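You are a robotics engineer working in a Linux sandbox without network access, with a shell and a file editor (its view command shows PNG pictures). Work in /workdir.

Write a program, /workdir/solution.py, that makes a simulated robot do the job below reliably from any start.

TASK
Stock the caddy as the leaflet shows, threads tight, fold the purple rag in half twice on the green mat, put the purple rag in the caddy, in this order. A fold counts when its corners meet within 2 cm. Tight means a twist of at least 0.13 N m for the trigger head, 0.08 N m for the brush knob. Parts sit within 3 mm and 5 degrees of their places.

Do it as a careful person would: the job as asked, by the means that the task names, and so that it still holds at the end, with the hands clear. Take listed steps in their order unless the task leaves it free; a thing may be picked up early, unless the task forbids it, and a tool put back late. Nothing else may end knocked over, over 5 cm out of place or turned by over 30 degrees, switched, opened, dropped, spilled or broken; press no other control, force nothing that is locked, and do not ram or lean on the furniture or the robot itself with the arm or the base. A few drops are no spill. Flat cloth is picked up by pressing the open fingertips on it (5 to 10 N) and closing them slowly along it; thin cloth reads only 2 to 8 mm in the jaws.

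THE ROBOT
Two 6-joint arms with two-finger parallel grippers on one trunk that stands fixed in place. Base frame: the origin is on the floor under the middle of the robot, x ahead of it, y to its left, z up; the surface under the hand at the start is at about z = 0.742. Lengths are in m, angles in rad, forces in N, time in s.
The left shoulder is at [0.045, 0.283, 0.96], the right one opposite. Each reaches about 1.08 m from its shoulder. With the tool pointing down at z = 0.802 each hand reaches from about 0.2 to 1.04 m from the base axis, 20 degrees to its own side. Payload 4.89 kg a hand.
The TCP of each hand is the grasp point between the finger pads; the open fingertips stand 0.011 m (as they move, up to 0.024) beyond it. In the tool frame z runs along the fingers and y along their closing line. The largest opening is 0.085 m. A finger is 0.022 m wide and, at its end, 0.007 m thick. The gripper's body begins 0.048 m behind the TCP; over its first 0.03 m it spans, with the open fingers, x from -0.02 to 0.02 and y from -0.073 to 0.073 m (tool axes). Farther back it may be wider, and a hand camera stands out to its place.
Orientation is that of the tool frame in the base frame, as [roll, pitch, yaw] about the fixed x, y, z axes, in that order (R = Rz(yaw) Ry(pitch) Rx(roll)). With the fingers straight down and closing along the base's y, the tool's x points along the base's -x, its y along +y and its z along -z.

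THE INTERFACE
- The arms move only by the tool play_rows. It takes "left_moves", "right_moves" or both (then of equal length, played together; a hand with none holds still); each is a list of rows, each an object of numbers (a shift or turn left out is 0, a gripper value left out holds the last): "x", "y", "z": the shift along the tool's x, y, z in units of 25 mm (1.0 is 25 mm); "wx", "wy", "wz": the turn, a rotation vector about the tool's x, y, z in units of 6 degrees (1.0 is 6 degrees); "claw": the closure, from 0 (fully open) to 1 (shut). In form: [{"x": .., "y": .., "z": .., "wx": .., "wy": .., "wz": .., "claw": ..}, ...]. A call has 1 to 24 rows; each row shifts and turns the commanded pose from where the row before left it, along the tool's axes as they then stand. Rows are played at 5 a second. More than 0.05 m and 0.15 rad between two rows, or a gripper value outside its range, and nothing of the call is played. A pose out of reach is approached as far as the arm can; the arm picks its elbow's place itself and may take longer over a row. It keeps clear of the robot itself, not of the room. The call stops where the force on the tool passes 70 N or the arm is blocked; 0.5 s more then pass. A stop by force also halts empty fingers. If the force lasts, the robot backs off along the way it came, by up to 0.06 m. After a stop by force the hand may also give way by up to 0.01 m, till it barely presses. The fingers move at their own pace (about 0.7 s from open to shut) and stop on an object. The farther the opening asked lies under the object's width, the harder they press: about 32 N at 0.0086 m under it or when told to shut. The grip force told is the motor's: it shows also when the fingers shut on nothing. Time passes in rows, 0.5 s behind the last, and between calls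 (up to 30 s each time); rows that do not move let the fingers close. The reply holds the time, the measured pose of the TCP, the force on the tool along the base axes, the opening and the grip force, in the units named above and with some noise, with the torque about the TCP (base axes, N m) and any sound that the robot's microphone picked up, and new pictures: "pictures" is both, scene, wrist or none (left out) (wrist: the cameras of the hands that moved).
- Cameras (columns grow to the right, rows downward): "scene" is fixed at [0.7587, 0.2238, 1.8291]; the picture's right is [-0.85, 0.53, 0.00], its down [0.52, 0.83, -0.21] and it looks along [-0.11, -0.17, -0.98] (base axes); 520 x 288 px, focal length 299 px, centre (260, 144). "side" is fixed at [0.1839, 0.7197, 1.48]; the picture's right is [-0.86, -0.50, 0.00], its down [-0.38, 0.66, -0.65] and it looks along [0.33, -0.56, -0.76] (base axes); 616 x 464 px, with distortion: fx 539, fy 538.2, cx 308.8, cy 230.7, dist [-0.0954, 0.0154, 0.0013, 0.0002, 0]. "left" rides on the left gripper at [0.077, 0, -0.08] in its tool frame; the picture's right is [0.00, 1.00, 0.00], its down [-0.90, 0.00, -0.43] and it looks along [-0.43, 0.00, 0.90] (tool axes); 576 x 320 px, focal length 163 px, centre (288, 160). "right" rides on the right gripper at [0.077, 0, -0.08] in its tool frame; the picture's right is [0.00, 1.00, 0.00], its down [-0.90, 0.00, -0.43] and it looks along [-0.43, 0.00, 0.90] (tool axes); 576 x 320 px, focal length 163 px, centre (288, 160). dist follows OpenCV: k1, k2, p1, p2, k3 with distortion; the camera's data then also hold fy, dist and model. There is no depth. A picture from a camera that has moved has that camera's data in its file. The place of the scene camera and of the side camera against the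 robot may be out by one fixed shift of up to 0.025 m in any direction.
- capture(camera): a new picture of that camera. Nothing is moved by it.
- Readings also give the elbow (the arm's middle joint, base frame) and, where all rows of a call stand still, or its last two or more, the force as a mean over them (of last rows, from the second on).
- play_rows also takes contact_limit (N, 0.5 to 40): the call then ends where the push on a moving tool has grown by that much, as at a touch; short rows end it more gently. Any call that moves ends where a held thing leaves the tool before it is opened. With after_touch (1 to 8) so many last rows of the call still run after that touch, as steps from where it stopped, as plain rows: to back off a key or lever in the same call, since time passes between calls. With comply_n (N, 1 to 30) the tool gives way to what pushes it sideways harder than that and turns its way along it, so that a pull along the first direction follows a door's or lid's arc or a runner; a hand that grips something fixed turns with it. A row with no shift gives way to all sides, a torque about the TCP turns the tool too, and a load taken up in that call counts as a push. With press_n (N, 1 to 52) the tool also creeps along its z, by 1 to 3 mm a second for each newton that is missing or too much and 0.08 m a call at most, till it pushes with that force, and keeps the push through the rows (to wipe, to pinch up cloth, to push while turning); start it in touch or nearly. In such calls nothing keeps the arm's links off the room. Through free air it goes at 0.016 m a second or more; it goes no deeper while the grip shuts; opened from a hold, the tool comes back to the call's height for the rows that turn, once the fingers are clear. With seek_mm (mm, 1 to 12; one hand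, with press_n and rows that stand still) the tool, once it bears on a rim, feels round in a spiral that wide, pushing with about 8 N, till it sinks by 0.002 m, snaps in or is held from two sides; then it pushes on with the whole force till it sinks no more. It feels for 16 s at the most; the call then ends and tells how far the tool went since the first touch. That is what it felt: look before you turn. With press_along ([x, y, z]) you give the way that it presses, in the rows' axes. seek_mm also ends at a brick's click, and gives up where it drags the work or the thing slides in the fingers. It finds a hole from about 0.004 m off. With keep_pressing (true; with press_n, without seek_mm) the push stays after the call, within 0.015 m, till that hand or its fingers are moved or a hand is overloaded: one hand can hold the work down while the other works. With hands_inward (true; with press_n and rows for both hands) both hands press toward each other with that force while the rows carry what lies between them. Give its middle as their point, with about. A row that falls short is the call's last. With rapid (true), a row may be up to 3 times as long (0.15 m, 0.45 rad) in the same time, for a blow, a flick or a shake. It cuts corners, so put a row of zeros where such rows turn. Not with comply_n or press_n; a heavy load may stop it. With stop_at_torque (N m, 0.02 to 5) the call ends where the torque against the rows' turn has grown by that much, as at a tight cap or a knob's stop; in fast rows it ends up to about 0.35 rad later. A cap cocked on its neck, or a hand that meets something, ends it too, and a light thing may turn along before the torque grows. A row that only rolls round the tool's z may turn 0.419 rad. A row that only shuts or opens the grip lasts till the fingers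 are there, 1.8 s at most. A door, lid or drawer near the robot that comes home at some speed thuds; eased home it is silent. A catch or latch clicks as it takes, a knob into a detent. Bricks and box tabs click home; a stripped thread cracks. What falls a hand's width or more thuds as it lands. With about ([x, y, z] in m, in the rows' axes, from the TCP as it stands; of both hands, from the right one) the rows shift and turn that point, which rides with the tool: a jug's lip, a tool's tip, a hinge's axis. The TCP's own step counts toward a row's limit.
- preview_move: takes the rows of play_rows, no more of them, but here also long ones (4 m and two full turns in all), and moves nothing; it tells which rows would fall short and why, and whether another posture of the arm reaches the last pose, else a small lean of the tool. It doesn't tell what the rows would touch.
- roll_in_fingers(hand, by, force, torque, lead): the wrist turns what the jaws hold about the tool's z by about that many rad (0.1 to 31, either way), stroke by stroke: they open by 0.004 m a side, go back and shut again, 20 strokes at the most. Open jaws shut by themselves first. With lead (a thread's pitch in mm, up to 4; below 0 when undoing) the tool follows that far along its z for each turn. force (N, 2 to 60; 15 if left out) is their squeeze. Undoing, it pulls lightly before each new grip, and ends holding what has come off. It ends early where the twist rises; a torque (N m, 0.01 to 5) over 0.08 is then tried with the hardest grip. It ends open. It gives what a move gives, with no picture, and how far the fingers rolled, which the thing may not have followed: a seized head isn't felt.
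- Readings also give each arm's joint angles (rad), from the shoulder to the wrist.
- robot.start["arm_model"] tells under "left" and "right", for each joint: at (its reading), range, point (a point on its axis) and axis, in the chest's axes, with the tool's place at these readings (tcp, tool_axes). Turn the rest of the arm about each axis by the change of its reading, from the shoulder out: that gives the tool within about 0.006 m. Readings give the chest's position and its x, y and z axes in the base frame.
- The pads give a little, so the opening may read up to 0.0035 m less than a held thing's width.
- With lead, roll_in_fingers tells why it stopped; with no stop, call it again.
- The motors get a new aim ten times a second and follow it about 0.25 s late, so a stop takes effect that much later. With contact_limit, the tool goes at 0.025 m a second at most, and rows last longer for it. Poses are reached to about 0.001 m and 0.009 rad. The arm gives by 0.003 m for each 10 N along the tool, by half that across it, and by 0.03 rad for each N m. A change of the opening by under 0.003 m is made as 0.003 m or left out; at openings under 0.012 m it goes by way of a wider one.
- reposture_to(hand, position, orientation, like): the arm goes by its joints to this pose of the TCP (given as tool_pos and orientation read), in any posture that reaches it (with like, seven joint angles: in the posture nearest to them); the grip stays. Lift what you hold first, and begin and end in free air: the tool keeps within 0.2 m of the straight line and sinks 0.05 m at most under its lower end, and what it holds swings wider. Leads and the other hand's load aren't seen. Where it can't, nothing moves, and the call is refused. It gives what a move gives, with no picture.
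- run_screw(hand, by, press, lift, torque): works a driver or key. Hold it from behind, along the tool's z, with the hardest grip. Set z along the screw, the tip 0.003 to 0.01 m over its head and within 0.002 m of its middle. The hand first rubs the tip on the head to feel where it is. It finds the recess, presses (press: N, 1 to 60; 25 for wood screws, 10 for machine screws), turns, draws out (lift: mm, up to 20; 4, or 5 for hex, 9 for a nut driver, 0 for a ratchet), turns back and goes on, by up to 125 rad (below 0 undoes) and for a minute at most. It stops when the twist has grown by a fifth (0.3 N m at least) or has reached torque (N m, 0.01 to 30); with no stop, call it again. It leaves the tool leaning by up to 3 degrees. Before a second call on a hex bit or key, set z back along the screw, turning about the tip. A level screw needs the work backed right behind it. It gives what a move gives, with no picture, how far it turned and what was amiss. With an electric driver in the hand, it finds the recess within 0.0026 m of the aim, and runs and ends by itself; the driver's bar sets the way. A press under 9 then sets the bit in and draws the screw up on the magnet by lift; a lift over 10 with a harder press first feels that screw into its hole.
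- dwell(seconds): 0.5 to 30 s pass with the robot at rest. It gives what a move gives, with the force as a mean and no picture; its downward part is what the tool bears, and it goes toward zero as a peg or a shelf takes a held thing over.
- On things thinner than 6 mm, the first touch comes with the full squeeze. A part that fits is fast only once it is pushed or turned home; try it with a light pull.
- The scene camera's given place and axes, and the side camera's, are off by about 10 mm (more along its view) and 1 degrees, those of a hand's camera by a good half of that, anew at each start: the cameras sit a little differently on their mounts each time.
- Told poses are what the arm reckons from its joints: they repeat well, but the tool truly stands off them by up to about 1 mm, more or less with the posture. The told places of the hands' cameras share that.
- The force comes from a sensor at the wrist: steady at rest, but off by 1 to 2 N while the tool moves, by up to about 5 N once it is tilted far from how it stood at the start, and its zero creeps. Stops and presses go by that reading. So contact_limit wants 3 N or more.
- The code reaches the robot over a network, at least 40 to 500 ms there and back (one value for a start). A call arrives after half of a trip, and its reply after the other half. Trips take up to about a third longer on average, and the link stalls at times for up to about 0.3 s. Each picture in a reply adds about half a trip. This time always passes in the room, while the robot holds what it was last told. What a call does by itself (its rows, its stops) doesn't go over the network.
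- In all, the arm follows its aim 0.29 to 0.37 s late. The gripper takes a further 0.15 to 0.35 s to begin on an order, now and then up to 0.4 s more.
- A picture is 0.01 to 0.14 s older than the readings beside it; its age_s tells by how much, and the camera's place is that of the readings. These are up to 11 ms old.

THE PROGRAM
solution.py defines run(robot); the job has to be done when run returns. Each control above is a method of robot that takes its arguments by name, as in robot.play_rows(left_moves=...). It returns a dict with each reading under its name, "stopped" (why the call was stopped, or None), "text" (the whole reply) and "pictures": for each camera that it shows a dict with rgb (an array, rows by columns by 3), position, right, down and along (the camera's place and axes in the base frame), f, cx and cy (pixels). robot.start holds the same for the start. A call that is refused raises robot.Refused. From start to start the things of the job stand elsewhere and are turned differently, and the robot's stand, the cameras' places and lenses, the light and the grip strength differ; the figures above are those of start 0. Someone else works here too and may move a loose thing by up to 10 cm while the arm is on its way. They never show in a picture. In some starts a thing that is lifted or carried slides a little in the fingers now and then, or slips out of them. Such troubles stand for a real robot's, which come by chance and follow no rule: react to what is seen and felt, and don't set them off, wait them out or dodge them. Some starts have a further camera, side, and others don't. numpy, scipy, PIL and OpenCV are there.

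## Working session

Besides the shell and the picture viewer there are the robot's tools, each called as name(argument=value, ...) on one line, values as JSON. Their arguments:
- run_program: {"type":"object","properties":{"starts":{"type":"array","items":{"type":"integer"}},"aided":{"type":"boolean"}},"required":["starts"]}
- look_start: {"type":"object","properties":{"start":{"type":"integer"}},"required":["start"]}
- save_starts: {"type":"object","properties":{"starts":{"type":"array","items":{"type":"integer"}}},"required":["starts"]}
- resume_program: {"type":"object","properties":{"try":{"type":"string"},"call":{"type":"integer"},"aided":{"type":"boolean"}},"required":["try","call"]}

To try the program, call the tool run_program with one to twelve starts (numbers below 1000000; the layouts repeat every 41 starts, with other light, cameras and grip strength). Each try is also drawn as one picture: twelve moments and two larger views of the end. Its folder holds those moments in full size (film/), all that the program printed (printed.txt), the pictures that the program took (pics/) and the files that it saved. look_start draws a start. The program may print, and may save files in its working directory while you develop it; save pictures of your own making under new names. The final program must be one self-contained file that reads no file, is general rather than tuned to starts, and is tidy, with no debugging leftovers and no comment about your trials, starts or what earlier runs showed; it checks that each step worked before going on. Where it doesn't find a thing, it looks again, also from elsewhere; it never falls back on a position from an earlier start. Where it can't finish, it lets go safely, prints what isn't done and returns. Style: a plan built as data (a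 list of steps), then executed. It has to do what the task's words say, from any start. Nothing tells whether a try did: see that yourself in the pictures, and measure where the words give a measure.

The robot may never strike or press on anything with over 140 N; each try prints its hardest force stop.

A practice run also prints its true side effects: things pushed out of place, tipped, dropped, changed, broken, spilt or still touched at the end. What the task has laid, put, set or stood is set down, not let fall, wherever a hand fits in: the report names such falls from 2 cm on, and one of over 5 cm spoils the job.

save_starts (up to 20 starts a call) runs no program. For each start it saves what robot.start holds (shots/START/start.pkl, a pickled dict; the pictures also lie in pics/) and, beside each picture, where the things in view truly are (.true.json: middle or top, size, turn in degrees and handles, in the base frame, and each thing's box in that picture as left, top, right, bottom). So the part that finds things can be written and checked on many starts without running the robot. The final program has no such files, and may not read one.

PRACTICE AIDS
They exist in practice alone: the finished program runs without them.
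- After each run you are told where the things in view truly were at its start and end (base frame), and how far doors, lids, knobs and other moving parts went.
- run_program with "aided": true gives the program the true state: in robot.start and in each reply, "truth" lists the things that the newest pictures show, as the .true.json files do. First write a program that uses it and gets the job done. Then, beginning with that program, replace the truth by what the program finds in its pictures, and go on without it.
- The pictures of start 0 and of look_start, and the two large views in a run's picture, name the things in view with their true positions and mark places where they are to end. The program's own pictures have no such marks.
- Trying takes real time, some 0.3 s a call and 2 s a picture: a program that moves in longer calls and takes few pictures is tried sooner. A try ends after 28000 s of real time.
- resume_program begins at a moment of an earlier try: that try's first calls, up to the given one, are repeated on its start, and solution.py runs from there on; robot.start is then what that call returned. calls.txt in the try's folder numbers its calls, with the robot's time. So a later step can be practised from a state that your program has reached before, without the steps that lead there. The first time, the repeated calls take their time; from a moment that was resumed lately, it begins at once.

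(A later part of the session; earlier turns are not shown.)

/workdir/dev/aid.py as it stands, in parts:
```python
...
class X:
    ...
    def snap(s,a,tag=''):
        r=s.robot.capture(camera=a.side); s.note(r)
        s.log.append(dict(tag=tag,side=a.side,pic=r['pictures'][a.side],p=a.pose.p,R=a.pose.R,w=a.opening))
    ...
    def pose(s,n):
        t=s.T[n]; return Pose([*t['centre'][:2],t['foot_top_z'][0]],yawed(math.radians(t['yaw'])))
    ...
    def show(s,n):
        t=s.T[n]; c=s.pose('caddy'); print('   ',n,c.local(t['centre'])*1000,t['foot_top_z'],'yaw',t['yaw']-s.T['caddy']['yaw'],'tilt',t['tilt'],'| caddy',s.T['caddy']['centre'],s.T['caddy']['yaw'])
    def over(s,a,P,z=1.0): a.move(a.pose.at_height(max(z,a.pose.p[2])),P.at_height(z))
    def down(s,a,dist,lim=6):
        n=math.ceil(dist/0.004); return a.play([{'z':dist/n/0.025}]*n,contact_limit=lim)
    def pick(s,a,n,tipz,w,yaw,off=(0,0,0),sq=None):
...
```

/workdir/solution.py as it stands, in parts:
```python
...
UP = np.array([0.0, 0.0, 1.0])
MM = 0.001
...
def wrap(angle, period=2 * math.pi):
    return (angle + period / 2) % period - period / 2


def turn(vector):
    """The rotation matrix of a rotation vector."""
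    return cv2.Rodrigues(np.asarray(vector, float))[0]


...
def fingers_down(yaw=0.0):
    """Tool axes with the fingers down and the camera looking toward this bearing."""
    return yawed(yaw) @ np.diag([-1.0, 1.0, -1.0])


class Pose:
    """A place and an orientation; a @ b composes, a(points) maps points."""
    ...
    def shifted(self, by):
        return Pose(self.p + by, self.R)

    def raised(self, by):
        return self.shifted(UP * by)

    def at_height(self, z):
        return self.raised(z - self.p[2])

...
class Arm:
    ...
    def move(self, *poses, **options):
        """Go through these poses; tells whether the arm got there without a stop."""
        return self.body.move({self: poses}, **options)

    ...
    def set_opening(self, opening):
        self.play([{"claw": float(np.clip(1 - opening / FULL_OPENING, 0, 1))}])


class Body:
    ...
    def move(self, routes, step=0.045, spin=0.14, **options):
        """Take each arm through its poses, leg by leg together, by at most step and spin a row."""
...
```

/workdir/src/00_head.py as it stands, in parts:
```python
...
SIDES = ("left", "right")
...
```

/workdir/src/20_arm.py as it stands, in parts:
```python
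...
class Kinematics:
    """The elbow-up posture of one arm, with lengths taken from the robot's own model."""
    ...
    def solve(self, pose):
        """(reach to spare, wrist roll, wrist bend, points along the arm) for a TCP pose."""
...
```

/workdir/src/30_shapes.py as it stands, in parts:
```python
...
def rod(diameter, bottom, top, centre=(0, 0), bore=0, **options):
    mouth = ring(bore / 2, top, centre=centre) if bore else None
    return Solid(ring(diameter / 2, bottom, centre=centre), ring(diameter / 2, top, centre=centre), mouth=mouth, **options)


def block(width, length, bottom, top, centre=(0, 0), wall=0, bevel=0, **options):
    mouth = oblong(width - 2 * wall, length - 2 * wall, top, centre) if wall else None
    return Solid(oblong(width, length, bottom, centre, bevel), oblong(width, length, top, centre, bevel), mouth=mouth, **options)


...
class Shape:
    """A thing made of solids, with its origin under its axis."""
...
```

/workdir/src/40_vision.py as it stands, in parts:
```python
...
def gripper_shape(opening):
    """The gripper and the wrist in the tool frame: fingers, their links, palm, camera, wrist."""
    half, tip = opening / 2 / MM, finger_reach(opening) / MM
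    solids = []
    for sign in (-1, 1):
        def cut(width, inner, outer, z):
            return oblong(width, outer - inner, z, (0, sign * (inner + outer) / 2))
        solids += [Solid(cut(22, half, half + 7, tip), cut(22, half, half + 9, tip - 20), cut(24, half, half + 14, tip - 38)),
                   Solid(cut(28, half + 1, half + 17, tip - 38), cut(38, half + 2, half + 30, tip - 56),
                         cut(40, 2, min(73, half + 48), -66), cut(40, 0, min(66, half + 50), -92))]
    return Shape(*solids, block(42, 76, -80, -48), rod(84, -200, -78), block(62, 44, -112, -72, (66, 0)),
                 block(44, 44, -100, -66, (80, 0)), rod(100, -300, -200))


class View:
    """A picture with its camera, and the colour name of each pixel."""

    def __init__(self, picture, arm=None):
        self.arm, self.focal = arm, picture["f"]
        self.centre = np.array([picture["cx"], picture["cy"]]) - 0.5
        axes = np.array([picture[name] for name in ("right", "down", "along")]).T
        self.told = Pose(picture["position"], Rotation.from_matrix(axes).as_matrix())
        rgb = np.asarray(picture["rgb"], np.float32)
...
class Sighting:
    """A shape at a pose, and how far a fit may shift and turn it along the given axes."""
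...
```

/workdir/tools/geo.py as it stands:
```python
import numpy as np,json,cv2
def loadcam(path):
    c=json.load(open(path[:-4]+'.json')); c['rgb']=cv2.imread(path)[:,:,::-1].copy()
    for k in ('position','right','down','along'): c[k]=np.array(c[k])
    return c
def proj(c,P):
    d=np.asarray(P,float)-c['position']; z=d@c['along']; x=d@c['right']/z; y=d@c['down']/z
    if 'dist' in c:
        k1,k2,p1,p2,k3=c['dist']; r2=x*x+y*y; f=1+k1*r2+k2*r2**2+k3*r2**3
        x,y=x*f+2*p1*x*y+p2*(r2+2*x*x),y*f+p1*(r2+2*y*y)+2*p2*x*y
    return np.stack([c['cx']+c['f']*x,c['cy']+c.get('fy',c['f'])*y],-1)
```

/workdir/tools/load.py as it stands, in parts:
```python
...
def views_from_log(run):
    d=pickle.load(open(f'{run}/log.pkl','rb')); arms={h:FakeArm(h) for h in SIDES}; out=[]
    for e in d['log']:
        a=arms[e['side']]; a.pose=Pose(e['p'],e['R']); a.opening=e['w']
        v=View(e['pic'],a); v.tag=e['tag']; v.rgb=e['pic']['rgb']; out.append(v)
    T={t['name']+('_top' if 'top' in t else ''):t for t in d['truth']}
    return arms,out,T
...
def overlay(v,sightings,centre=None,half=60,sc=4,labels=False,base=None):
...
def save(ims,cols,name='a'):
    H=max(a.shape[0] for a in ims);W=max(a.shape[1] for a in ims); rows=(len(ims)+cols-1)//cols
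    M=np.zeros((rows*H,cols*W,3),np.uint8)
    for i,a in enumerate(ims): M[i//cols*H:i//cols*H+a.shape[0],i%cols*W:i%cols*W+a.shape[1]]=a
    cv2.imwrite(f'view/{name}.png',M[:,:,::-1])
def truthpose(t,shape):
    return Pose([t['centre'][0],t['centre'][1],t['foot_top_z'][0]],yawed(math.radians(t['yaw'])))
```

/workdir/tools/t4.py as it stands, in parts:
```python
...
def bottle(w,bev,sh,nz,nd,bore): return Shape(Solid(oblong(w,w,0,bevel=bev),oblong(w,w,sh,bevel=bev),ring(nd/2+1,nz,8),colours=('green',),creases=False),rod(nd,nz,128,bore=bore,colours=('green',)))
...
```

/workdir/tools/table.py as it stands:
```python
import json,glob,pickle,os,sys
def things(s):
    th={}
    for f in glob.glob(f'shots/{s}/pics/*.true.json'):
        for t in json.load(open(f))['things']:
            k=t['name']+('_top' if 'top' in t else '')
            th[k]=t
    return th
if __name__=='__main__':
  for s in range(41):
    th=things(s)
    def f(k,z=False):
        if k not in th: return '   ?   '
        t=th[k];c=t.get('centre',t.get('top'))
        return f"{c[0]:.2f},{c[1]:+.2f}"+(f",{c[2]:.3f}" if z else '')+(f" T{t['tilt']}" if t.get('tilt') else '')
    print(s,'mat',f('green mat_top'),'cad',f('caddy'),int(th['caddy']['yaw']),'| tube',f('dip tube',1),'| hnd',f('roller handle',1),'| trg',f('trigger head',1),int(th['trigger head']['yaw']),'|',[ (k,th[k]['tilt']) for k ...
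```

```bash
cd /workdir && cut -c1-200 runs/012_start95/printed.txt | sed 's/| caddy.*//' 
```

```text
True
grip seat brush [ 0.5426 -0.2763  0.7782] yaw-65 F [-0.4  0.3 -0.2] Mz 0.02 w 0.0361 30.6  t 172.8
 lifted [ 0.5412 -0.2761  0.9993] yaw-65 F [ 0.9  0.  -0.9] Mz -0.01 w 0.0361 30.2  t 174.5
 over [0.4895 0.1487 0.8425] yaw6 F [-0.5  0.3  3. ] Mz 0.01 w 0.0361 30.2 stopped in row t 179.7 stops so far: 1, the hardest at 70 N
    seat brush [  2.6012 101.2829  87.    ] [0.806, 0.853] yaw 270.0 tilt 1 
 down; base z 0.0645 [0.4896 0.1486 0.8422] yaw6 F [-0.4  0.2  1.5] Mz 0.03 w 0.0361 30.2 stopped in row t 181.1 stops so far: 1, the hardest at 70 N
    seat brush [ 5.4802 99.9748 43.    ] [0.762, 0.808] yaw 265.0 tilt 0 
grip brush knob [ 0.6145 -0.2754  0.7757] yaw0 F [ 0.1 -0.1  0.5] Mz 0.0 w 0.0273 31.2  t 194.6 stops so far: 1, the hardest at 70 N
 lifted [ 0.6153 -0.2756  1.0001] yaw0 F [ 0.4 -0.2 -0.7] Mz -0.01 w 0.0273 30.9  t 196.4 stops so far: 1, the hardest at 70 N
 over [0.4862 0.1478 0.8384] yaw34 F [-0.1 -0.6  0.5] Mz 0.03 w 0.0275 31.1  t 202.9 stops so far: 1, the hardest at 70 N
    brush knob [  4.5902 101.0739  75.    ] [0.804, 0.831] yaw 313.0 tilt 1 
 down; base z 0.0614 [0.4856 0.1486 0.8369] yaw34 F [0.4 0.  1. ] Mz 0.03 w 0.0275 31.1 stopped in row t 204.2 stops so far: 1, the hardest at 70 N
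 turn; base z 0.0610 [0.4866 0.1487 0.8365] yaw-25 F [0.2 0.8 2.8] Mz 0.02 w 0.0275 30.3  t 206.7 stops so far: 1, the hardest at 70 N
 turn; base z 0.0608 [0.4874 0.1487 0.8363] yaw-25 F [-0.6 -0.7  4.4] Mz 0.04 w 0.0279 31.1  t 214.3 stops so far: 1, the hardest at 70 N
 turn; base z 0.0592 [0.4863 0.1475 0.8347] yaw-25 F [0.6 0.2 3.8] Mz 0.01 w 0.0275 30.6  t 222.1 stops so far: 1, the hardest at 70 N
 turn; base z 0.0579 [0.4873 0.1481 0.8334] yaw-26 F [0.5 0.5 3. ] Mz 0.03 w 0.0275 30.7  t 230.4 stops so far: 1, the hardest at 70 N
 turn; base z 0.0570 [0.4874 0.1484 0.8325] yaw-26 F [-0.7 -0.1  5.1] Mz 0.03 w 0.0279 30.9  t 238.2 stops so far: 1, the hardest at 70 N
 turn; base z 0.0555 [0.4865 0.1477 0.831 ] yaw-25 F [0.3 0.3 3. ] Mz 0.02 w 0.0275 31.0  t 246.6 stops so far: 1, the hardest at 70 N
 turn; base z 0.0555 [0.4863 0.1471 0.831 ] yaw-25 F [0.6 0.9 3. ] Mz 0.02 w 0.0275 30.9  t 254.4 stops so far: 1, the hardest at 70 N
 turn; base z 0.0548 [0.4868 0.1481 0.8303] yaw-26 F [-0.7 -0.9  4.8] Mz 0.04 w 0.0279 30.9  t 262.2 stops so far: 1, the hardest at 70 N
 turn; base z 0.0529 [0.487  0.1482 0.8284] yaw-25 F [-0.7 -0.3  5. ] Mz 0.04 w 0.0275 30.3  t 270.5 stops so far: 1, the hardest at 70 N
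 turn; base z 0.0514 [0.4872 0.1484 0.8269] yaw-25 F [-0.6  0.2  3.2] Mz 0.03 w 0.0275 30.3  t 278.3 stops so far: 1, the hardest at 70 N
 turn; base z 0.0508 [0.4866 0.1475 0.8263] yaw-25 F [-0.9  1.4  3.6] Mz 0.04 w 0.0279 30.7  t 286.3 stops so far: 1, the hardest at 70 N
 turn; base z 0.0514 [0.4868 0.1476 0.8269] yaw-25 F [ 0.1 -0.3  4.8] Mz 0.02 w 0.0275 31.0  t 294.1 stops so far: 1, the hardest at 70 N
 turn; base z 0.0496 [0.487  0.1478 0.8251] yaw-25 F [-0.5 -0.5  4.8] Mz 0.03 w 0.0273 31.3  t 302.1 stops so far: 1, the hardest at 70 N
 turn; base z 0.0474 [0.4866 0.1475 0.8229] yaw-26 F [0.4 0.4 5.3] Mz 0.02 w 0.0279 31.3  t 310.4 stops so far: 1, the hardest at 70 N
 turn; base z 0.0456 [0.4871 0.148  0.8211] yaw-25 F [ 0.2 -0.1  2.9] Mz 0.04 w 0.0273 30.7  t 318.8 stops so far: 1, the hardest at 70 N
 turn; base z 0.0448 [0.4873 0.1472 0.8203] yaw-25 F [-0.6 -0.1  5.2] Mz 0.04 w 0.0273 31.5  t 326.6 stops so far: 1, the hardest at 70 N
 turn; base z 0.0402 [0.4863 0.1482 0.8157] yaw-17 F [ 0.   0.6 -0.2] Mz -0.03 w 0.0279 30.9 stopped in row t 334.9 stops so far: 1, the hardest at 70 N
    brush knob [  4.5902 101.0739  67.    ] [0.796, 0.822] yaw 22.0 tilt 0 
    seat brush [  5.5848 100.9694  39.    ] [0.758, 0.804] yaw 181.0 tilt 0 
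 again [0.4863 0.1482 0.8158] yaw-21 F [0.5 0.  0.2] Mz 0.02 w 0.0279 30.3 stopped in row t 336.6 stops so far: 1, the hardest at 70 N
    brush knob [  4.5902 101.0739  67.    ] [0.796, 0.822] yaw 19.0 tilt 0 
    seat brush [  5.5848 100.9694  39.    ] [0.758, 0.804] yaw 180.0 tilt 0 
 again [0.4863 0.1483 0.8154] yaw-22 F [0.3 0.2 0.2] Mz 0.01 w 0.0279 30.9 stopped in row t 338.1 stops so far: 1, the hardest at 70 N
    brush knob [  5.5848 100.9694  66.    ] [0.795, 0.821] yaw 17.0 tilt 0 
    seat brush [  5.5848 100.9694  38.    ] [0.757, 0.804] yaw 180.0 tilt 0 
    brush knob [  5.5848 100.9694  56.    ] [0.785, 0.811] yaw 18.0 tilt 0 
grip roller handle [0.6369 0.2007 0.8937] yaw0 F [0.2 0.1 0.6] Mz 0.02 w 0.0235 30.4  t 349.6 stops so far: 1, the hardest at 70 N
 lifted [0.6373 0.201  0.9997] yaw0 F [0.8 0.3 0. ] Mz -0.01 w 0.0235 30.5  t 351.0 stops so far: 1, the hardest at 70 N
 over [0.4222 0.1408 0.9542] yaw6 F [0.3 0.1 0.2] Mz 0.02 w 0.0235 31.1  t 354.5 stops so far: 1, the hardest at 70 N
    roller handle [ 69.9659 101.2412 136.    ] [0.802, 0.955] yaw 170.0 tilt 1 
 down; base z 0.0051 [0.4221 0.1411 0.8989] yaw6 F [-0.6 -0.4  0.9] Mz 0.03 w 0.0235 30.6 stopped in row t 358.7 stops so far: 1, the hardest at 70 N
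    roller handle [ 70.8559 100.1421  81.    ] [0.747, 0.899] yaw 170.0 tilt 0 
grip lint roll [ 0.4049 -0.0979  0.8141] yaw0 F [-0.1  0.   0.7] Mz 0.02 w 0.0372 30.2  t 370.4 stops so far: 1, the hardest at 70 N
 lifted [ 0.4047 -0.0991  1.0001] yaw0 F [ 0.3 -0.4 -0.2] Mz 0.01 w 0.0372 30.5  t 372.1 stops so far: 1, the hardest at 70 N
 over [0.4228 0.1421 0.9818] yaw6 F [-0.3  0.7  0.2] Mz 0.03 w 0.0372 30.3  t 377.2 stops so far: 1, the hardest at 70 N
    lint roll [ 69.8613 100.2467 206.    ] [0.91, 0.986] yaw 174.0 tilt 0 
 down; base z 0.0846 [0.4228 0.1419 0.8991] yaw6 F [0.2 0.2 0.9] Mz 0.03 w 0.0387 30.8 stopped in row t 382.6 stops so far: 1, the hardest at 70 N
    lint roll [ 69.8613 100.2467 123.    ] [0.827, 0.903] yaw 174.0 tilt 0 
grip roll cover [ 0.68   -0.3392  0.8135] yaw-0 F [-0.1 -0.5  0.6] Mz 0.04 w 0.0429 30.5  t 395.6 stops so far: 1, the hardest at 70 N
 lifted [ 0.6792 -0.3389  0.9996] yaw-0 F [-0.1  0.1 -0.1] Mz 0.0 w 0.0429 30.5  t 398.0 stops so far: 1, the hardest at 70 N
 over [0.4224 0.1416 0.9874] yaw6 F [ 0.5 -0.1  0.4] Mz 0.01 w 0.0429 30.6  t 404.4 stops so far: 1, the hardest at 70 N
    roll cover [ 70.9604 101.1367 213.    ] [0.916, 0.993] yaw 55.0 tilt 0 
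 down; base z 0.0864 [0.4226 0.1412 0.8997] yaw6 F [0.5 0.2 0.5] Mz 0.03 w 0.0455 31.4 stopped in row t 410.2 stops so far: 1, the hardest at 70 N
    roll cover [ 70.9604 101.1367 125.    ] [0.829, 0.906] yaw 55.0 tilt 0 
    roller handle [ 70.8559 100.1421  81.    ] [0.747, 0.899] yaw 170.0 tilt 0 
    lint roll [ 70.8559 100.1421 123.    ] [0.827, 0.903] yaw 174.0 tilt 0 
```

```bash
cd /workdir && python3 - <<'E'
exec(open('tools/load.py').read())
arms,V,T=views_from_log('runs/012_start95')
print([v.tag for v in V])
sel=[v for v in V if v.tag in('over seat brush','left seat brush','over brush knob','left brush knob','over roller handle','left roll cover')]
save([cv2.resize(v.rgb,None,fx=1.4,fy=1.4) for v in sel],2)
E
```

```text
['s', 's', 's', 'pre seat brush', 'held seat brush', 'over seat brush', 'left seat brush', 'pre brush knob', 'held brush knob', 'over brush knob', 'turned', 'turned', 'turned', 'left brush knob', 'pre roller handle', 'held roller handle', 'over roller handle', 'left roller handle', 'pre lint roll', 'held lint roll', 'over lint roll', 'left lint roll', 'pre roll cover', 'held roll cover', 'over roll cover', 'left roll cover']
```

View /workdir/view/a.png

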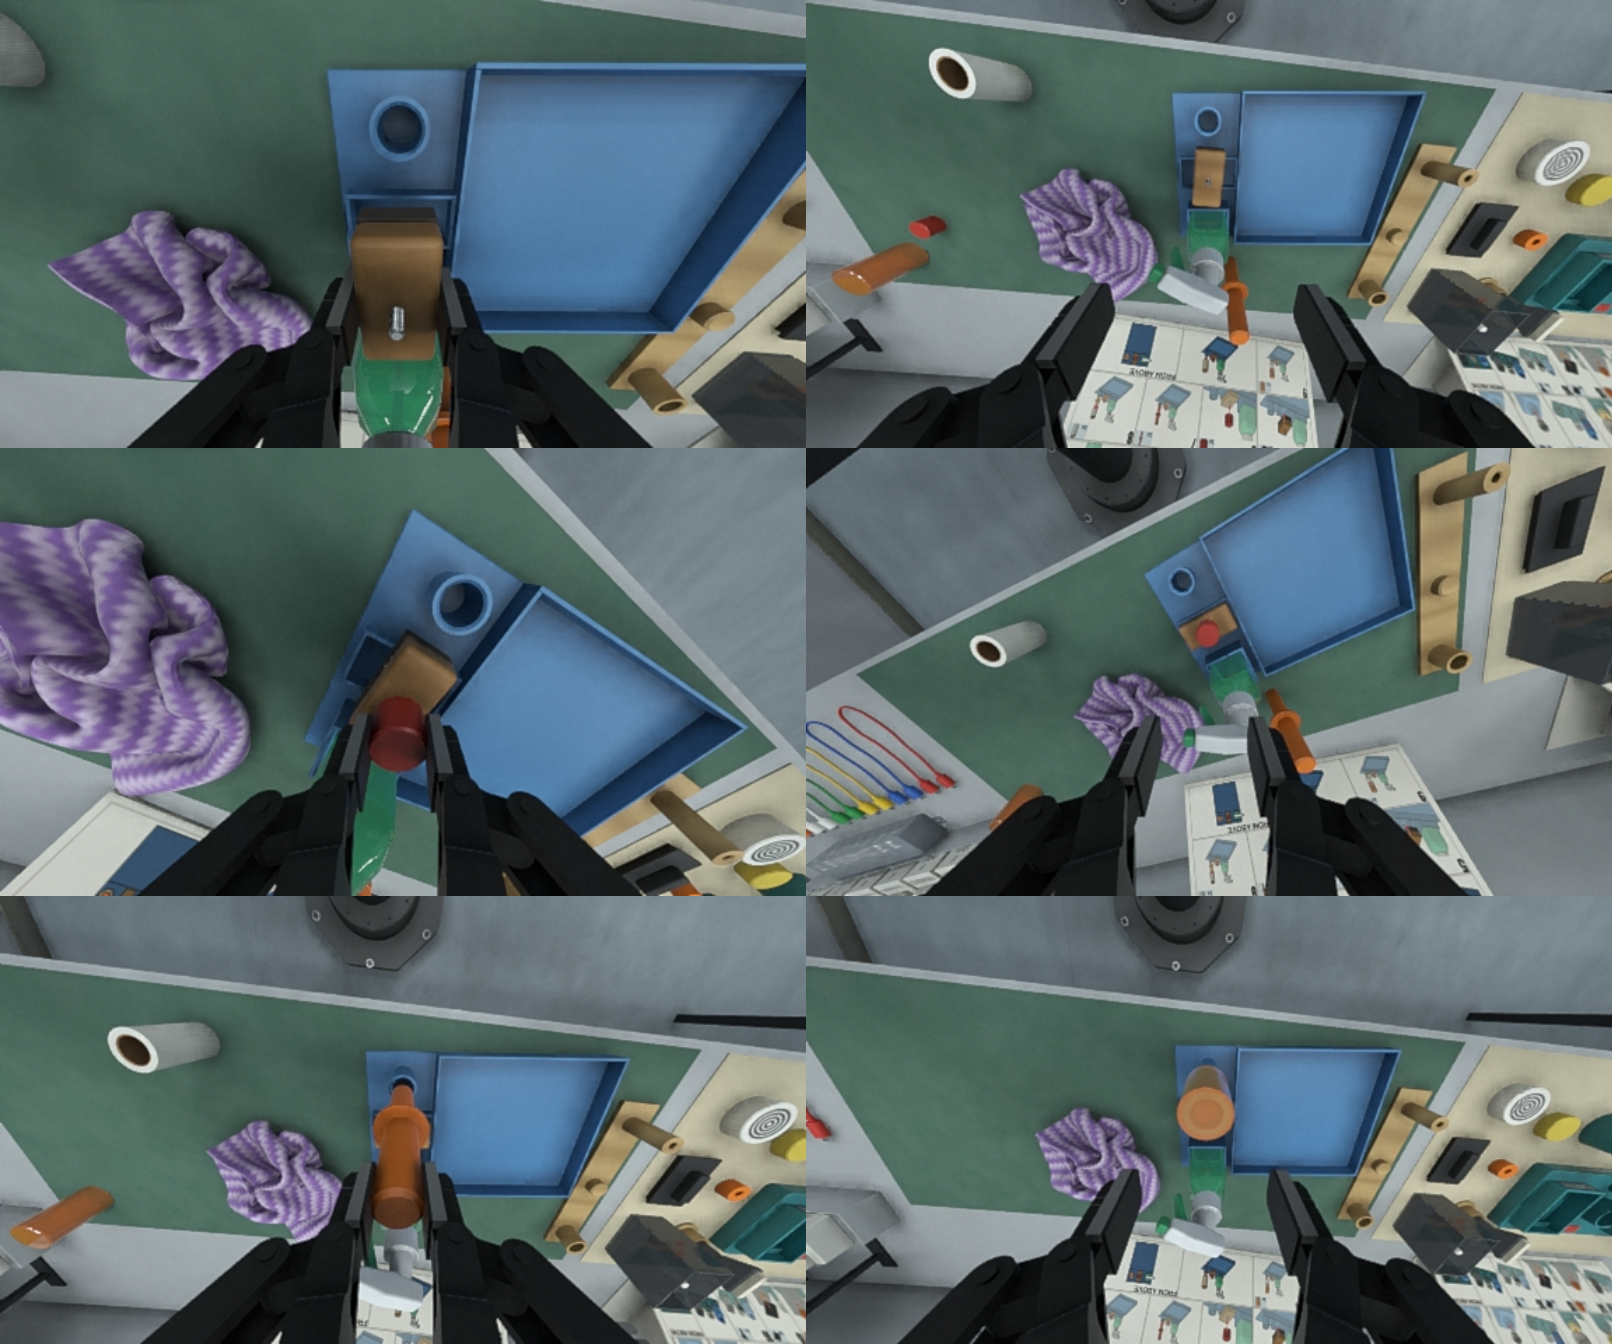

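```bash
cd /workdir
cat > dev/e9.py <<'E'
def run(robot):
    x=X(robot); b=x.b; L,R=b.arms
    try:
        x.snap(R,'s'); C=x.pose('caddy'); cy=C.yaw; R.set_opening(0.036)
        c=x.pose('roll cover').p; out=C.R[:,0]
        for z in (0.095,0.083,0.070,0.040):
            for a in (0,20,35,60,90):
                G=Pose([*(c+out*0.105)[:2],0.742+z],fingers_down(wrap(cy+np.pi)+np.radians(a)))
                if R.pose.p[2]>0.9: x.over(R,G)
                R.move(G)
                R.move(G.shifted(-out*0.06),step=0.004,contact_limit=3.5)
                print('ztool %.0f angle %d radius %.1f'%(z*1000-164,a,((R.pose.p-c)@out-0.023)*1000),R.force)
                R.move(G)
        R.move(R.pose.at_height(1.0))
        L.move(Pose([0.45,0.3,1.05],fingers_down(-np.pi/2)))
    finally: x.save()
E
cat src/[0-4]* dev/armmodel.py dev/aid.py dev/e9.py > solution.py; tail -1 runs/012_start95/calls.txt
```

```text
252 413.1 s capture
```

resume_program(try="012_start95", call=252, aided=true)

```text
start 95: the program ran to its end; ended at 577 s after 66 calls; force stops 2, the hardest at 70 N; side effects: ck bottle on the floor; ck tube on the floor; ck head on the floor; picture: runs/013_start95/film.png
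truly, at the start (base frame, m): square bottle middle [0.653, -0.154, 0.806], turned 74.0 degrees; dip tube middle [0.45, 0.45, 0.814], turned -90.0 degrees; seat brush middle [0.542, -0.276, 0.765], turned 25.0 degrees; roller handle middle [0.637, 0.201, 0.818], turned -11.0 degrees; lint roll middle [0.405, -0.098, 0.78], turned -6.0 degrees; roll cover middle [0.68, -0.339, 0.78], turned -125.0 degrees; trigger head middle [0.648, 0.312, 0.775], turned -67.0 degrees; brush knob middle [0.615, -0.275, 0.755], turned 101.0 degrees; purple rag middle [0.599, -0.018, 0.761], its own corners [[0.571, -0.011, 0.744], [0.537, -0.099, 0.78], [0.565, -0.125, 0.744], [0.714, 0.009, 0.744]], 37% lying open; green mat top [0.55, 0.04, 0.742], turned 90.0 degrees; caddy top [0.476, 0.291, 0.747], turned 6.0 degrees; caddy middle [0.481, 0.249, 0.766], turned -174.0 degrees; chair kit leaflet middle [0.9, 0.172, 0.873], turned -97.0 degrees; torch middle [0.774, -0.5, 0.883], turned -90.0 degrees; red plug middle [0.584, -0.471, 0.747], turned 90.0 degrees; waste tank middle [0.66, 0.58, 0.79], turned -90.0 degrees
truly, at the end (base frame, m): square bottle middle [0.227, 0.326, 0.026], turned 99.0 degrees; seat brush middle [0.641, 0.073, 0.76], turned -130.0 degrees; roller handle middle [0.637, 0.201, 0.818], turned -11.0 degrees; lint roll middle [0.461, -0.14, 0.78], turned -63.0 degrees; roll cover middle [0.68, -0.339, 0.78], turned -125.0 degrees; trigger head middle [0.247, 0.244, 0.038], turned -178.0 degrees; brush knob middle [0.527, 0.135, 0.76], turned -151.0 degrees; purple rag middle [0.677, 0.0, 0.763], its own corners [[0.648, 0.03, 0.744], [0.647, -0.038, 0.761], [0.62, -0.124, 0.744], [0.718, 0.005, 0.744]], 26% lying open; green mat top [0.55, 0.04,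 0.742], turned 90.0 degrees; caddy top [0.524, 0.01, 0.747], turned -162.0 degrees; torch middle [0.774, -0.5, 0.883], turned -90.0 degrees; radio middle [0.774, -0.59, 0.89], turned -90.0 degrees; red plug middle [0.584, -0.471, 0.747], turned 90.0 degrees; red plug middle [0.584, -0.517, 0.747], turned 90.0 degrees; caddy middle [0.511, 0.05, 0.766], turned 18.0 degrees; scanner middle [0.774, -0.68, 0.872], turned -90.0 degrees
True
ztool -69 angle 0 radius 21.1 [0.7 0.5 0.3]
ztool -69 angle 20 radius 21.5 [0.6 0.2 0.5]
ztool -69 angle 35 radius 21.7 [0.4 0.2 0.6]
ztool -69 angle 60 radius 22.0 [0.9 0.5 0.2]
ztool -69 angle 90 radius 22.1 [1.2 0.3 0.8]
ztool -81 angle 0 radius 21.7 [0.6 0.1 0.2]
ztool -81 angle 20 radius 22.9 [0.6 0.7 0.2]
ztool -81 angle 35 radius 22.8 [0.3 0.2 0.6]
ztool -81 angle 60 radius 22.2 [0.8 0.2 0.4]
ztool -81 angle 90 radius 21.6 [0.4 0.  0. ]
ztool -94 angle 0 radius 22.4 [0.6 0.5 0.1]
ztool -94 angle 20 radius 22.3 [0.6 0.  0.3]
ztool -94 angle 35 radius 22.2 [0.9 0.  0.1]
ztool -94 angle 60 radius 21.7 [ 0.8  0.1 -0.2]
ztool -94 angle 90 radius 22.3 [ 0.7 -0.2  0.9]
ztool -124 angle 0 radius 21.6 [0.2 0.1 0.5]
ztool -124 angle 20 radius 22.2 [0.2 0.1 0.4]
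ztool -124 angle 35 radius 21.4 [0.6 0.4 0.3]
ztool -124 angle 60 radius 22.4 [0.8 0.4 0.2]
ztool -124 angle 90 radius 47.6 [1.1 0.3 2.6]
```

View /workdir/runs/013_start95/film.png

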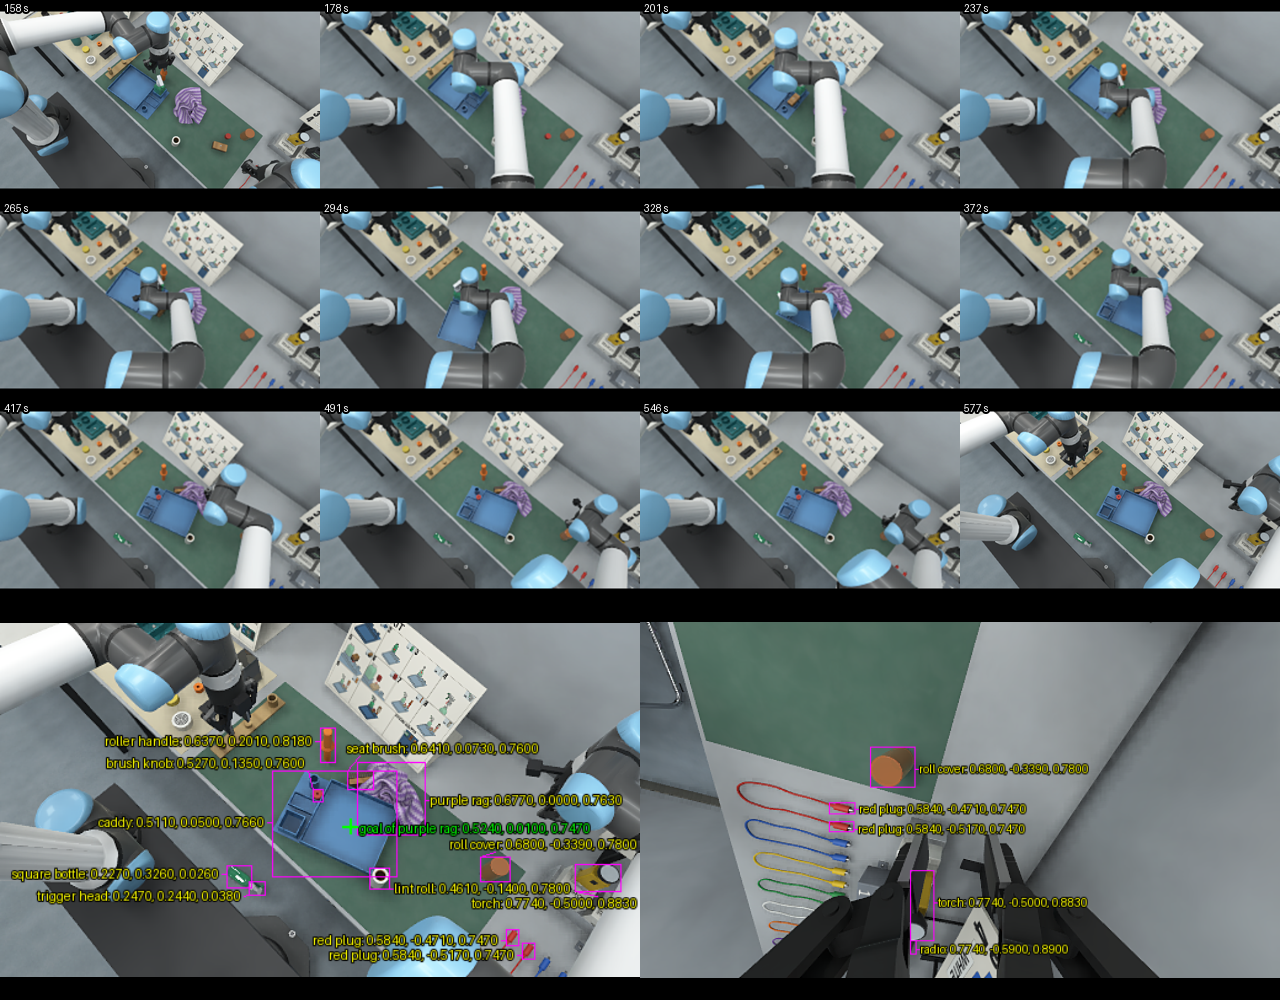

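```bash
cd /workdir && head -5 runs/013_start95/calls.txt; grep -n -i -v "play_rows$\|capture$" runs/013_start95/calls.txt | head; sed -n '100,125p;245,256p' runs/013_start95/calls.txt | tr '\n' ';'; echo; sed -n '100,125p' runs/012_start95/calls.txt | tr '\n' ';'
```

```text
1 2.5 s play_rows
2 3.9 s play_rows
3 5.4 s play_rows
4 6.8 s play_rows
5 6.9 s capture
100 155.1 s capture;101 156.8 s play_rows;102 157.9 s play_rows;103 158.1 s capture;104 158.3 s capture;105 162.7 s play_rows;106 162.9 s capture;107 163.1 s capture;108 164.7 s play_rows;109 167.5 s play_rows;110 169.0 s play_rows;111 169.2 s capture;112 170.4 s play_rows;113 172.8 s play_rows;114 174.5 s play_rows;115 174.7 s capture;116 177.8 s play_rows;117 179.7 s play_rows;118 179.8 s capture;119 181.2 s play_rows;120 183.3 s play_rows;121 184.9 s play_rows;122 185.0 s capture;123 186.6 s play_rows;124 189.8 s play_rows;125 191.3 s play_rows;245 412.8 s capture;246 416.8 s play_rows;247 417.7 s play_rows;248 417.9 s capture;249 423.5 s play_rows;250 425.2 s play_rows;251 426.6 s play_rows;252 426.7 s capture;253 427.0 s capture;254 428.4 s play_rows;255 434.0 s play_rows;256 438.9 s play_rows;
100 155.1 s capture;101 156.8 s play_rows;102 157.9 s play_rows;103 158.1 s capture;104 158.3 s capture;105 162.7 s play_rows;106 162.9 s capture;107 163.1 s capture;108 164.7 s play_rows;109 167.5 s play_rows;110 169.0 s play_rows;111 169.2 s capture;112 170.4 s play_rows;113 172.8 s play_rows;114 174.5 s play_rows;115 174.7 s capture;116 177.8 s play_rows;117 179.7 s play_rows;118 179.8 s capture;119 181.1 s play_rows;120 183.3 s play_rows;121 184.8 s play_rows;122 185.0 s capture;123 186.6 s play_rows;124 189.6 s play_rows;125 191.1 s play_rows;
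```

```bash
cd /workdir
cat > dev/e9.py <<'E'
def run(robot):
    x=X(robot); b=x.b; L,R=b.arms
    try:
        L.move(Pose([0.4,0.55,1.05],fingers_down()))
        C=x.pose('caddy'); cy=C.yaw; y0=wrap(cy+np.pi)
        n='roller handle'; h=x.pick(R,n,0.128,0.024,0)
        G=Pose(C([0.070,0.1012,0.048])+UP*h,fingers_down(y0)); x.over(R,G); R.move(G.raised(0.012)); x.down(R,0.063); R.set_opening(0.036); R.move(R.pose.at_height(1.0))
        x.snap(R); x.show(n); c=x.pose(n).p; out=C.R[:,0]; top=x.T[n]['foot_top_z'][1]
        for a in (0,35,60,90):
            for d in (36,41,45,49,53,58,64):
                if d>58 and a<60: continue
                G=Pose([*(c+out*(0.012+d*MM))[:2],top+0.01],fingers_down(y0+np.radians(a)))
                R.move(G,step=0.03); R.move(G.at_height(top-0.03))
                ok=R.move(G.at_height(top-0.13),step=0.005,contact_limit=4)
                print('angle',a,'gap',d,'ztool %.0f'%((R.pose.p[2]-top)*1000),'free' if ok else 'HIT')
                R.move(G)
                if ok: break
        x.snap(R); x.show(n)
        R.move(Pose([0.5,-0.1,0.95],fingers_down(0)))
        for yaw in (0,1.57,2.9):
            R.move(Pose([0.5,-0.1,0.95],fingers_down(yaw)))
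            T=Pose([0.5,0.16,1.0],turn([-1.1,0,0])@fingers_down(-np.pi/2))
            L.move(T); x.snap(L,'other')
    finally: x.save()
E
cat src/[0-4]* dev/armmodel.py dev/aid.py dev/e9.py > solution.py
```

```text
(no output)
```

run_program(starts=[95], aided=true)

```text
start 95: the program ran to its end; ended at 158 s after 98 calls; force stops 0; side effects: none; picture: runs/014_start95/film.png
truly, at the start (base frame, m): square bottle middle [0.653, -0.154, 0.806], turned 74.0 degrees; dip tube middle [0.45, 0.45, 0.814], turned -90.0 degrees; seat brush middle [0.542, -0.276, 0.765], turned 25.0 degrees; roller handle middle [0.637, 0.201, 0.818], turned -11.0 degrees; lint roll middle [0.405, -0.098, 0.78], turned -6.0 degrees; roll cover middle [0.68, -0.339, 0.78], turned -125.0 degrees; trigger head middle [0.648, 0.312, 0.775], turned -67.0 degrees; brush knob middle [0.615, -0.275, 0.755], turned 101.0 degrees; purple rag middle [0.599, -0.018, 0.761], its own corners [[0.571, -0.011, 0.744], [0.537, -0.099, 0.78], [0.565, -0.125, 0.744], [0.714, 0.009, 0.744]], 37% lying open; green mat top [0.55, 0.04, 0.742], turned 90.0 degrees; caddy top [0.476, 0.291, 0.747], turned 6.0 degrees; caddy middle [0.481, 0.249, 0.766], turned -174.0 degrees; chair kit leaflet middle [0.9, 0.172, 0.873], turned -97.0 degrees; torch middle [0.774, -0.5, 0.883], turned -90.0 degrees; red plug middle [0.584, -0.471, 0.747], turned 90.0 degrees; waste tank middle [0.66, 0.58, 0.79], turned -90.0 degrees
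truly, at the end (base frame, m): square bottle middle [0.653, -0.154, 0.806], turned 74.0 degrees; dip tube middle [0.45, 0.45, 0.814], turned -90.0 degrees; seat brush middle [0.542, -0.276, 0.765], turned 25.0 degrees; roller handle middle [0.422, 0.141, 0.823], turned -4.0 degrees; lint roll middle [0.405, -0.098, 0.78], turned -6.0 degrees; roll cover middle [0.68, -0.339, 0.78], turned -125.0 degrees; trigger head middle [0.648, 0.312, 0.775], turned -67.0 degrees; brush knob middle [0.615, -0.275, 0.755], turned 101.0 degrees; purple rag middle [0.599, -0.018, 0.761], its own corners [[0.571, -0.011, 0.744], [0.537, -0.099, 0.78], [0.565, -0.125, 0.744], [0.714, 0.009, 0.744]], 37% lying open; green mat top [0.55, 0.04, 0.742], turned 90.0 degrees; caddy top [0.477, 0.291, 0.747], turned 6.0 degrees; caddy middle [0.481, 0.249, 0.766], turned -174.0 degrees; chair kit leaflet middle [0.9, 0.172, 0.873], turned -97.0 degrees; red plug middle [0.584, -0.471, 0.747], turned 90.0 degrees; red lead middle [0.469, -0.494, 0.743]
True
grip roller handle [0.6365 0.2006 0.8937] yaw-0 F [ 0.3 -0.4  0.4] Mz 0.03 w 0.0235 31.0  t 10.7
 lifted [0.637  0.2014 0.9998] yaw0 F [ 0.5 -0.2 -0.2] Mz 0.0 w 0.0235 30.3  t 12.1
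    roller handle [ 69.9659 101.2412  81.    ] [0.747, 0.899] yaw 170.0 tilt 0 | caddy [0.481, 0.249, 0.766] -174.0
angle 0 gap 36 ztool -83 HIT
angle 0 gap 41 ztool -83 HIT
angle 0 gap 45 ztool -84 HIT
angle 0 gap 49 ztool -84 HIT
angle 0 gap 53 ztool -130 free
angle 35 gap 36 ztool -129 HIT
angle 35 gap 41 ztool -129 free
angle 60 gap 36 ztool -88 HIT
angle 60 gap 41 ztool -94 HIT
angle 60 gap 45 ztool -94 HIT
angle 60 gap 49 ztool -130 free
angle 90 gap 36 ztool -20 HIT
angle 90 gap 41 ztool -23 HIT
angle 90 gap 45 ztool -34 HIT
angle 90 gap 49 ztool -41 HIT
angle 90 gap 53 ztool -53 HIT
angle 90 gap 58 ztool -65 HIT
angle 90 gap 64 ztool -121 HIT
    roller handle [ 69.9659 101.2412  81.    ] [0.747, 0.899] yaw 170.0 tilt 0 | caddy [0.481, 0.249, 0.766] -174.0
```

```bash
cd /workdir && python3 - <<'E'
exec(open('tools/load.py').read())
arms,V,T=views_from_log('runs/014_start95')
sel=[v for v in V if v.tag=='other']
ims=[]
for v,yaw in zip(sel,(0,1.57,2.9)):
    s=Sighting(gripper_shape(0.036),Pose([0.5,-0.1,0.95],fingers_down(yaw)))
    v.rgb=(255*(v.rgb/255)**0.55).astype(np.uint8)
    ims.append(overlay(v,[s],np.array([0.5,-0.1,1.03]),half=(62,80),sc=4.5))
save(ims,3)
E
```

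```text
(no output)
```

View /workdir/view/a.png

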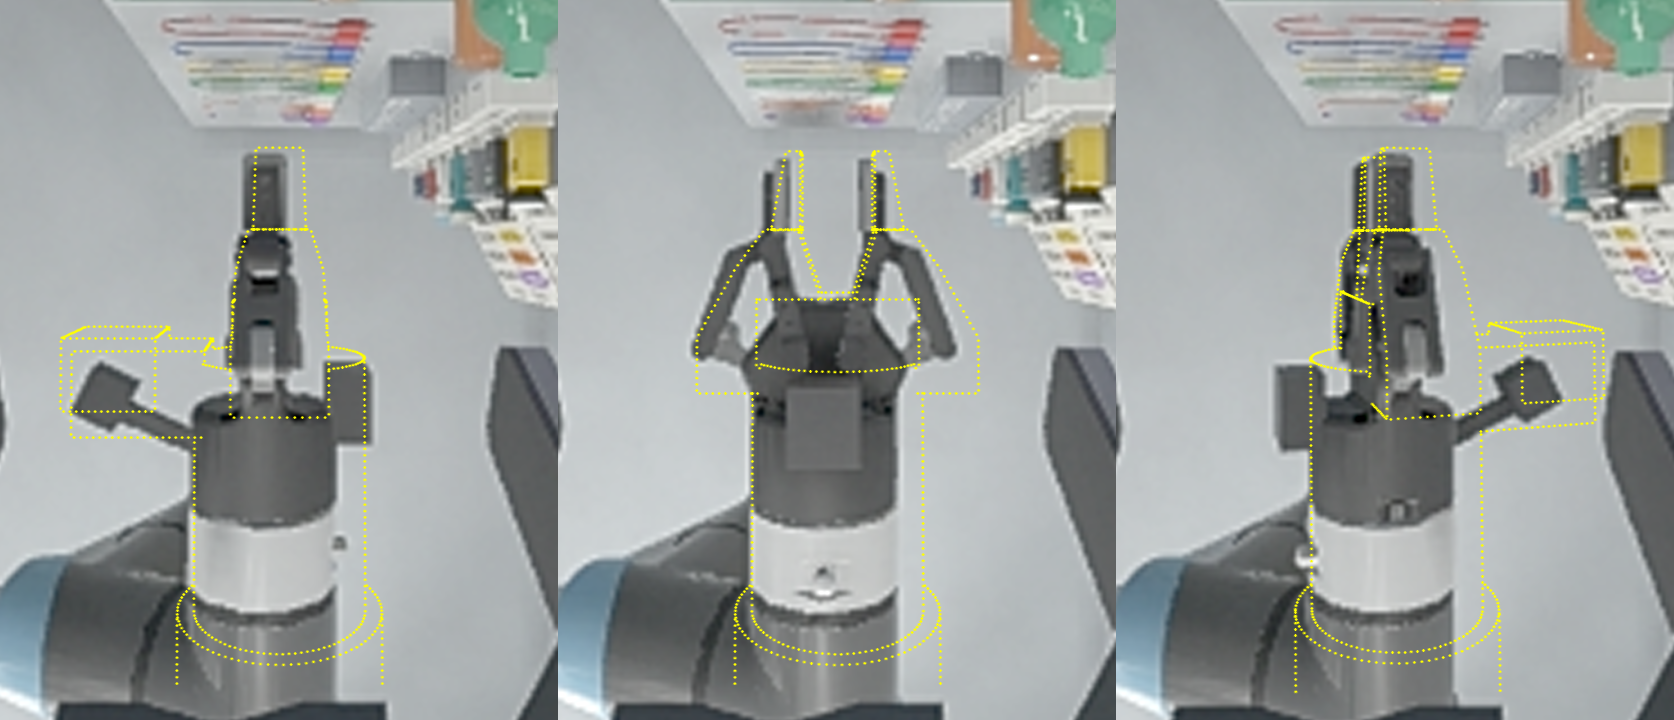

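```bash
cd /workdir && python3 - <<'E'
s=open('src/40_vision.py').read()
old=s[s.index("    return Shape(*solids, block(42, 76"):s.index("class View:")]
new='''    return Shape(*solids, block(42, 76, -85, -48), block(42, 88, -105, -83), rod(78, -200, -96), block(22, 34, -122, -82, (-40, 0)),
                 block(50, 30, -120, -88, (56, 0)), block(38, 32, -108, -72, (84, 0)), rod(84, -300, -200))


'''
s=s.replace(old,new).replace("fingers, their links, palm, camera, wrist.","fingers, their links, palm, body, counterweight, camera, wrist.")
open('src/40_vision.py','w').write(s)
E
python3 - <<'E'
exec(open('tools/load.py').read())
from table import things
st=pickle.load(open('shots/0/start.pkl','rb'))
K={h:Kinematics(st,h) for h in SIDES}
for z in (0.77,0.85,0.93,1.0,1.06,1.12):
    r=max(r for r in np.arange(0.5,1.1,0.002) if K['left'].solve(Pose([0.06+r,0.42,z],fingers_down()))[0]>0.006); print(z,r)
print(K['left'].base,K['left'].upper,K['left'].fore,K['left'].link,K['left'].hand,K['left'].offset)
for s in range(41):
    T=things(s); C=truthpose(T['caddy'],0); o=[]
    for xy,z in (((-.066,.1012),0.965),((.0048,.1012),0.82),((.07,.1012),0.985),((0,-0.042),0.92)):
        p=C([*xy,0]); o.append([int(1000*K[h].solve(Pose([*p[:2],z],fingers_down()))[0]) for h in SIDES])
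    st=pickle.load(open(f'shots/{s}/start.pkl','rb'))
    if min(max(a) for a in o)<60: print(s,o,st['left_tool_pos'],st['right_tool_pos'])
E
```

```text
0.77 0.9180000000000004
0.85 0.9080000000000004
0.93 0.8920000000000003
1.0 0.8700000000000003
1.06 0.8440000000000003
1.12 0.8140000000000003
[0.0599 0.4199 0.96  ] 0.42495856649019376 0.3920604656047007 0.09996729749792932 0.2420400683654187 0.13395284999999998
5 [[92, -12], [98, 58], [26, 50], [199, 150]] [0.6057, 0.11, 1.0188] [0.5935, -0.3686, 0.9924]
16 [[90, -133], [108, -61], [46, -58], [219, 25]] [0.521, 0.2081, 1.0699] [0.7125, -0.3805, 1.0314]
21 [[50, -152], [74, -76], [20, -68], [191, 0]] [0.5371, 0.1592, 1.0745] [0.5053, -0.2417, 1.0658]
33 [[48, -73], [77, 10], [27, 21], [195, 69]] [0.5453, 0.1299, 1.0841] [0.6698, -0.345, 1.0208]
```

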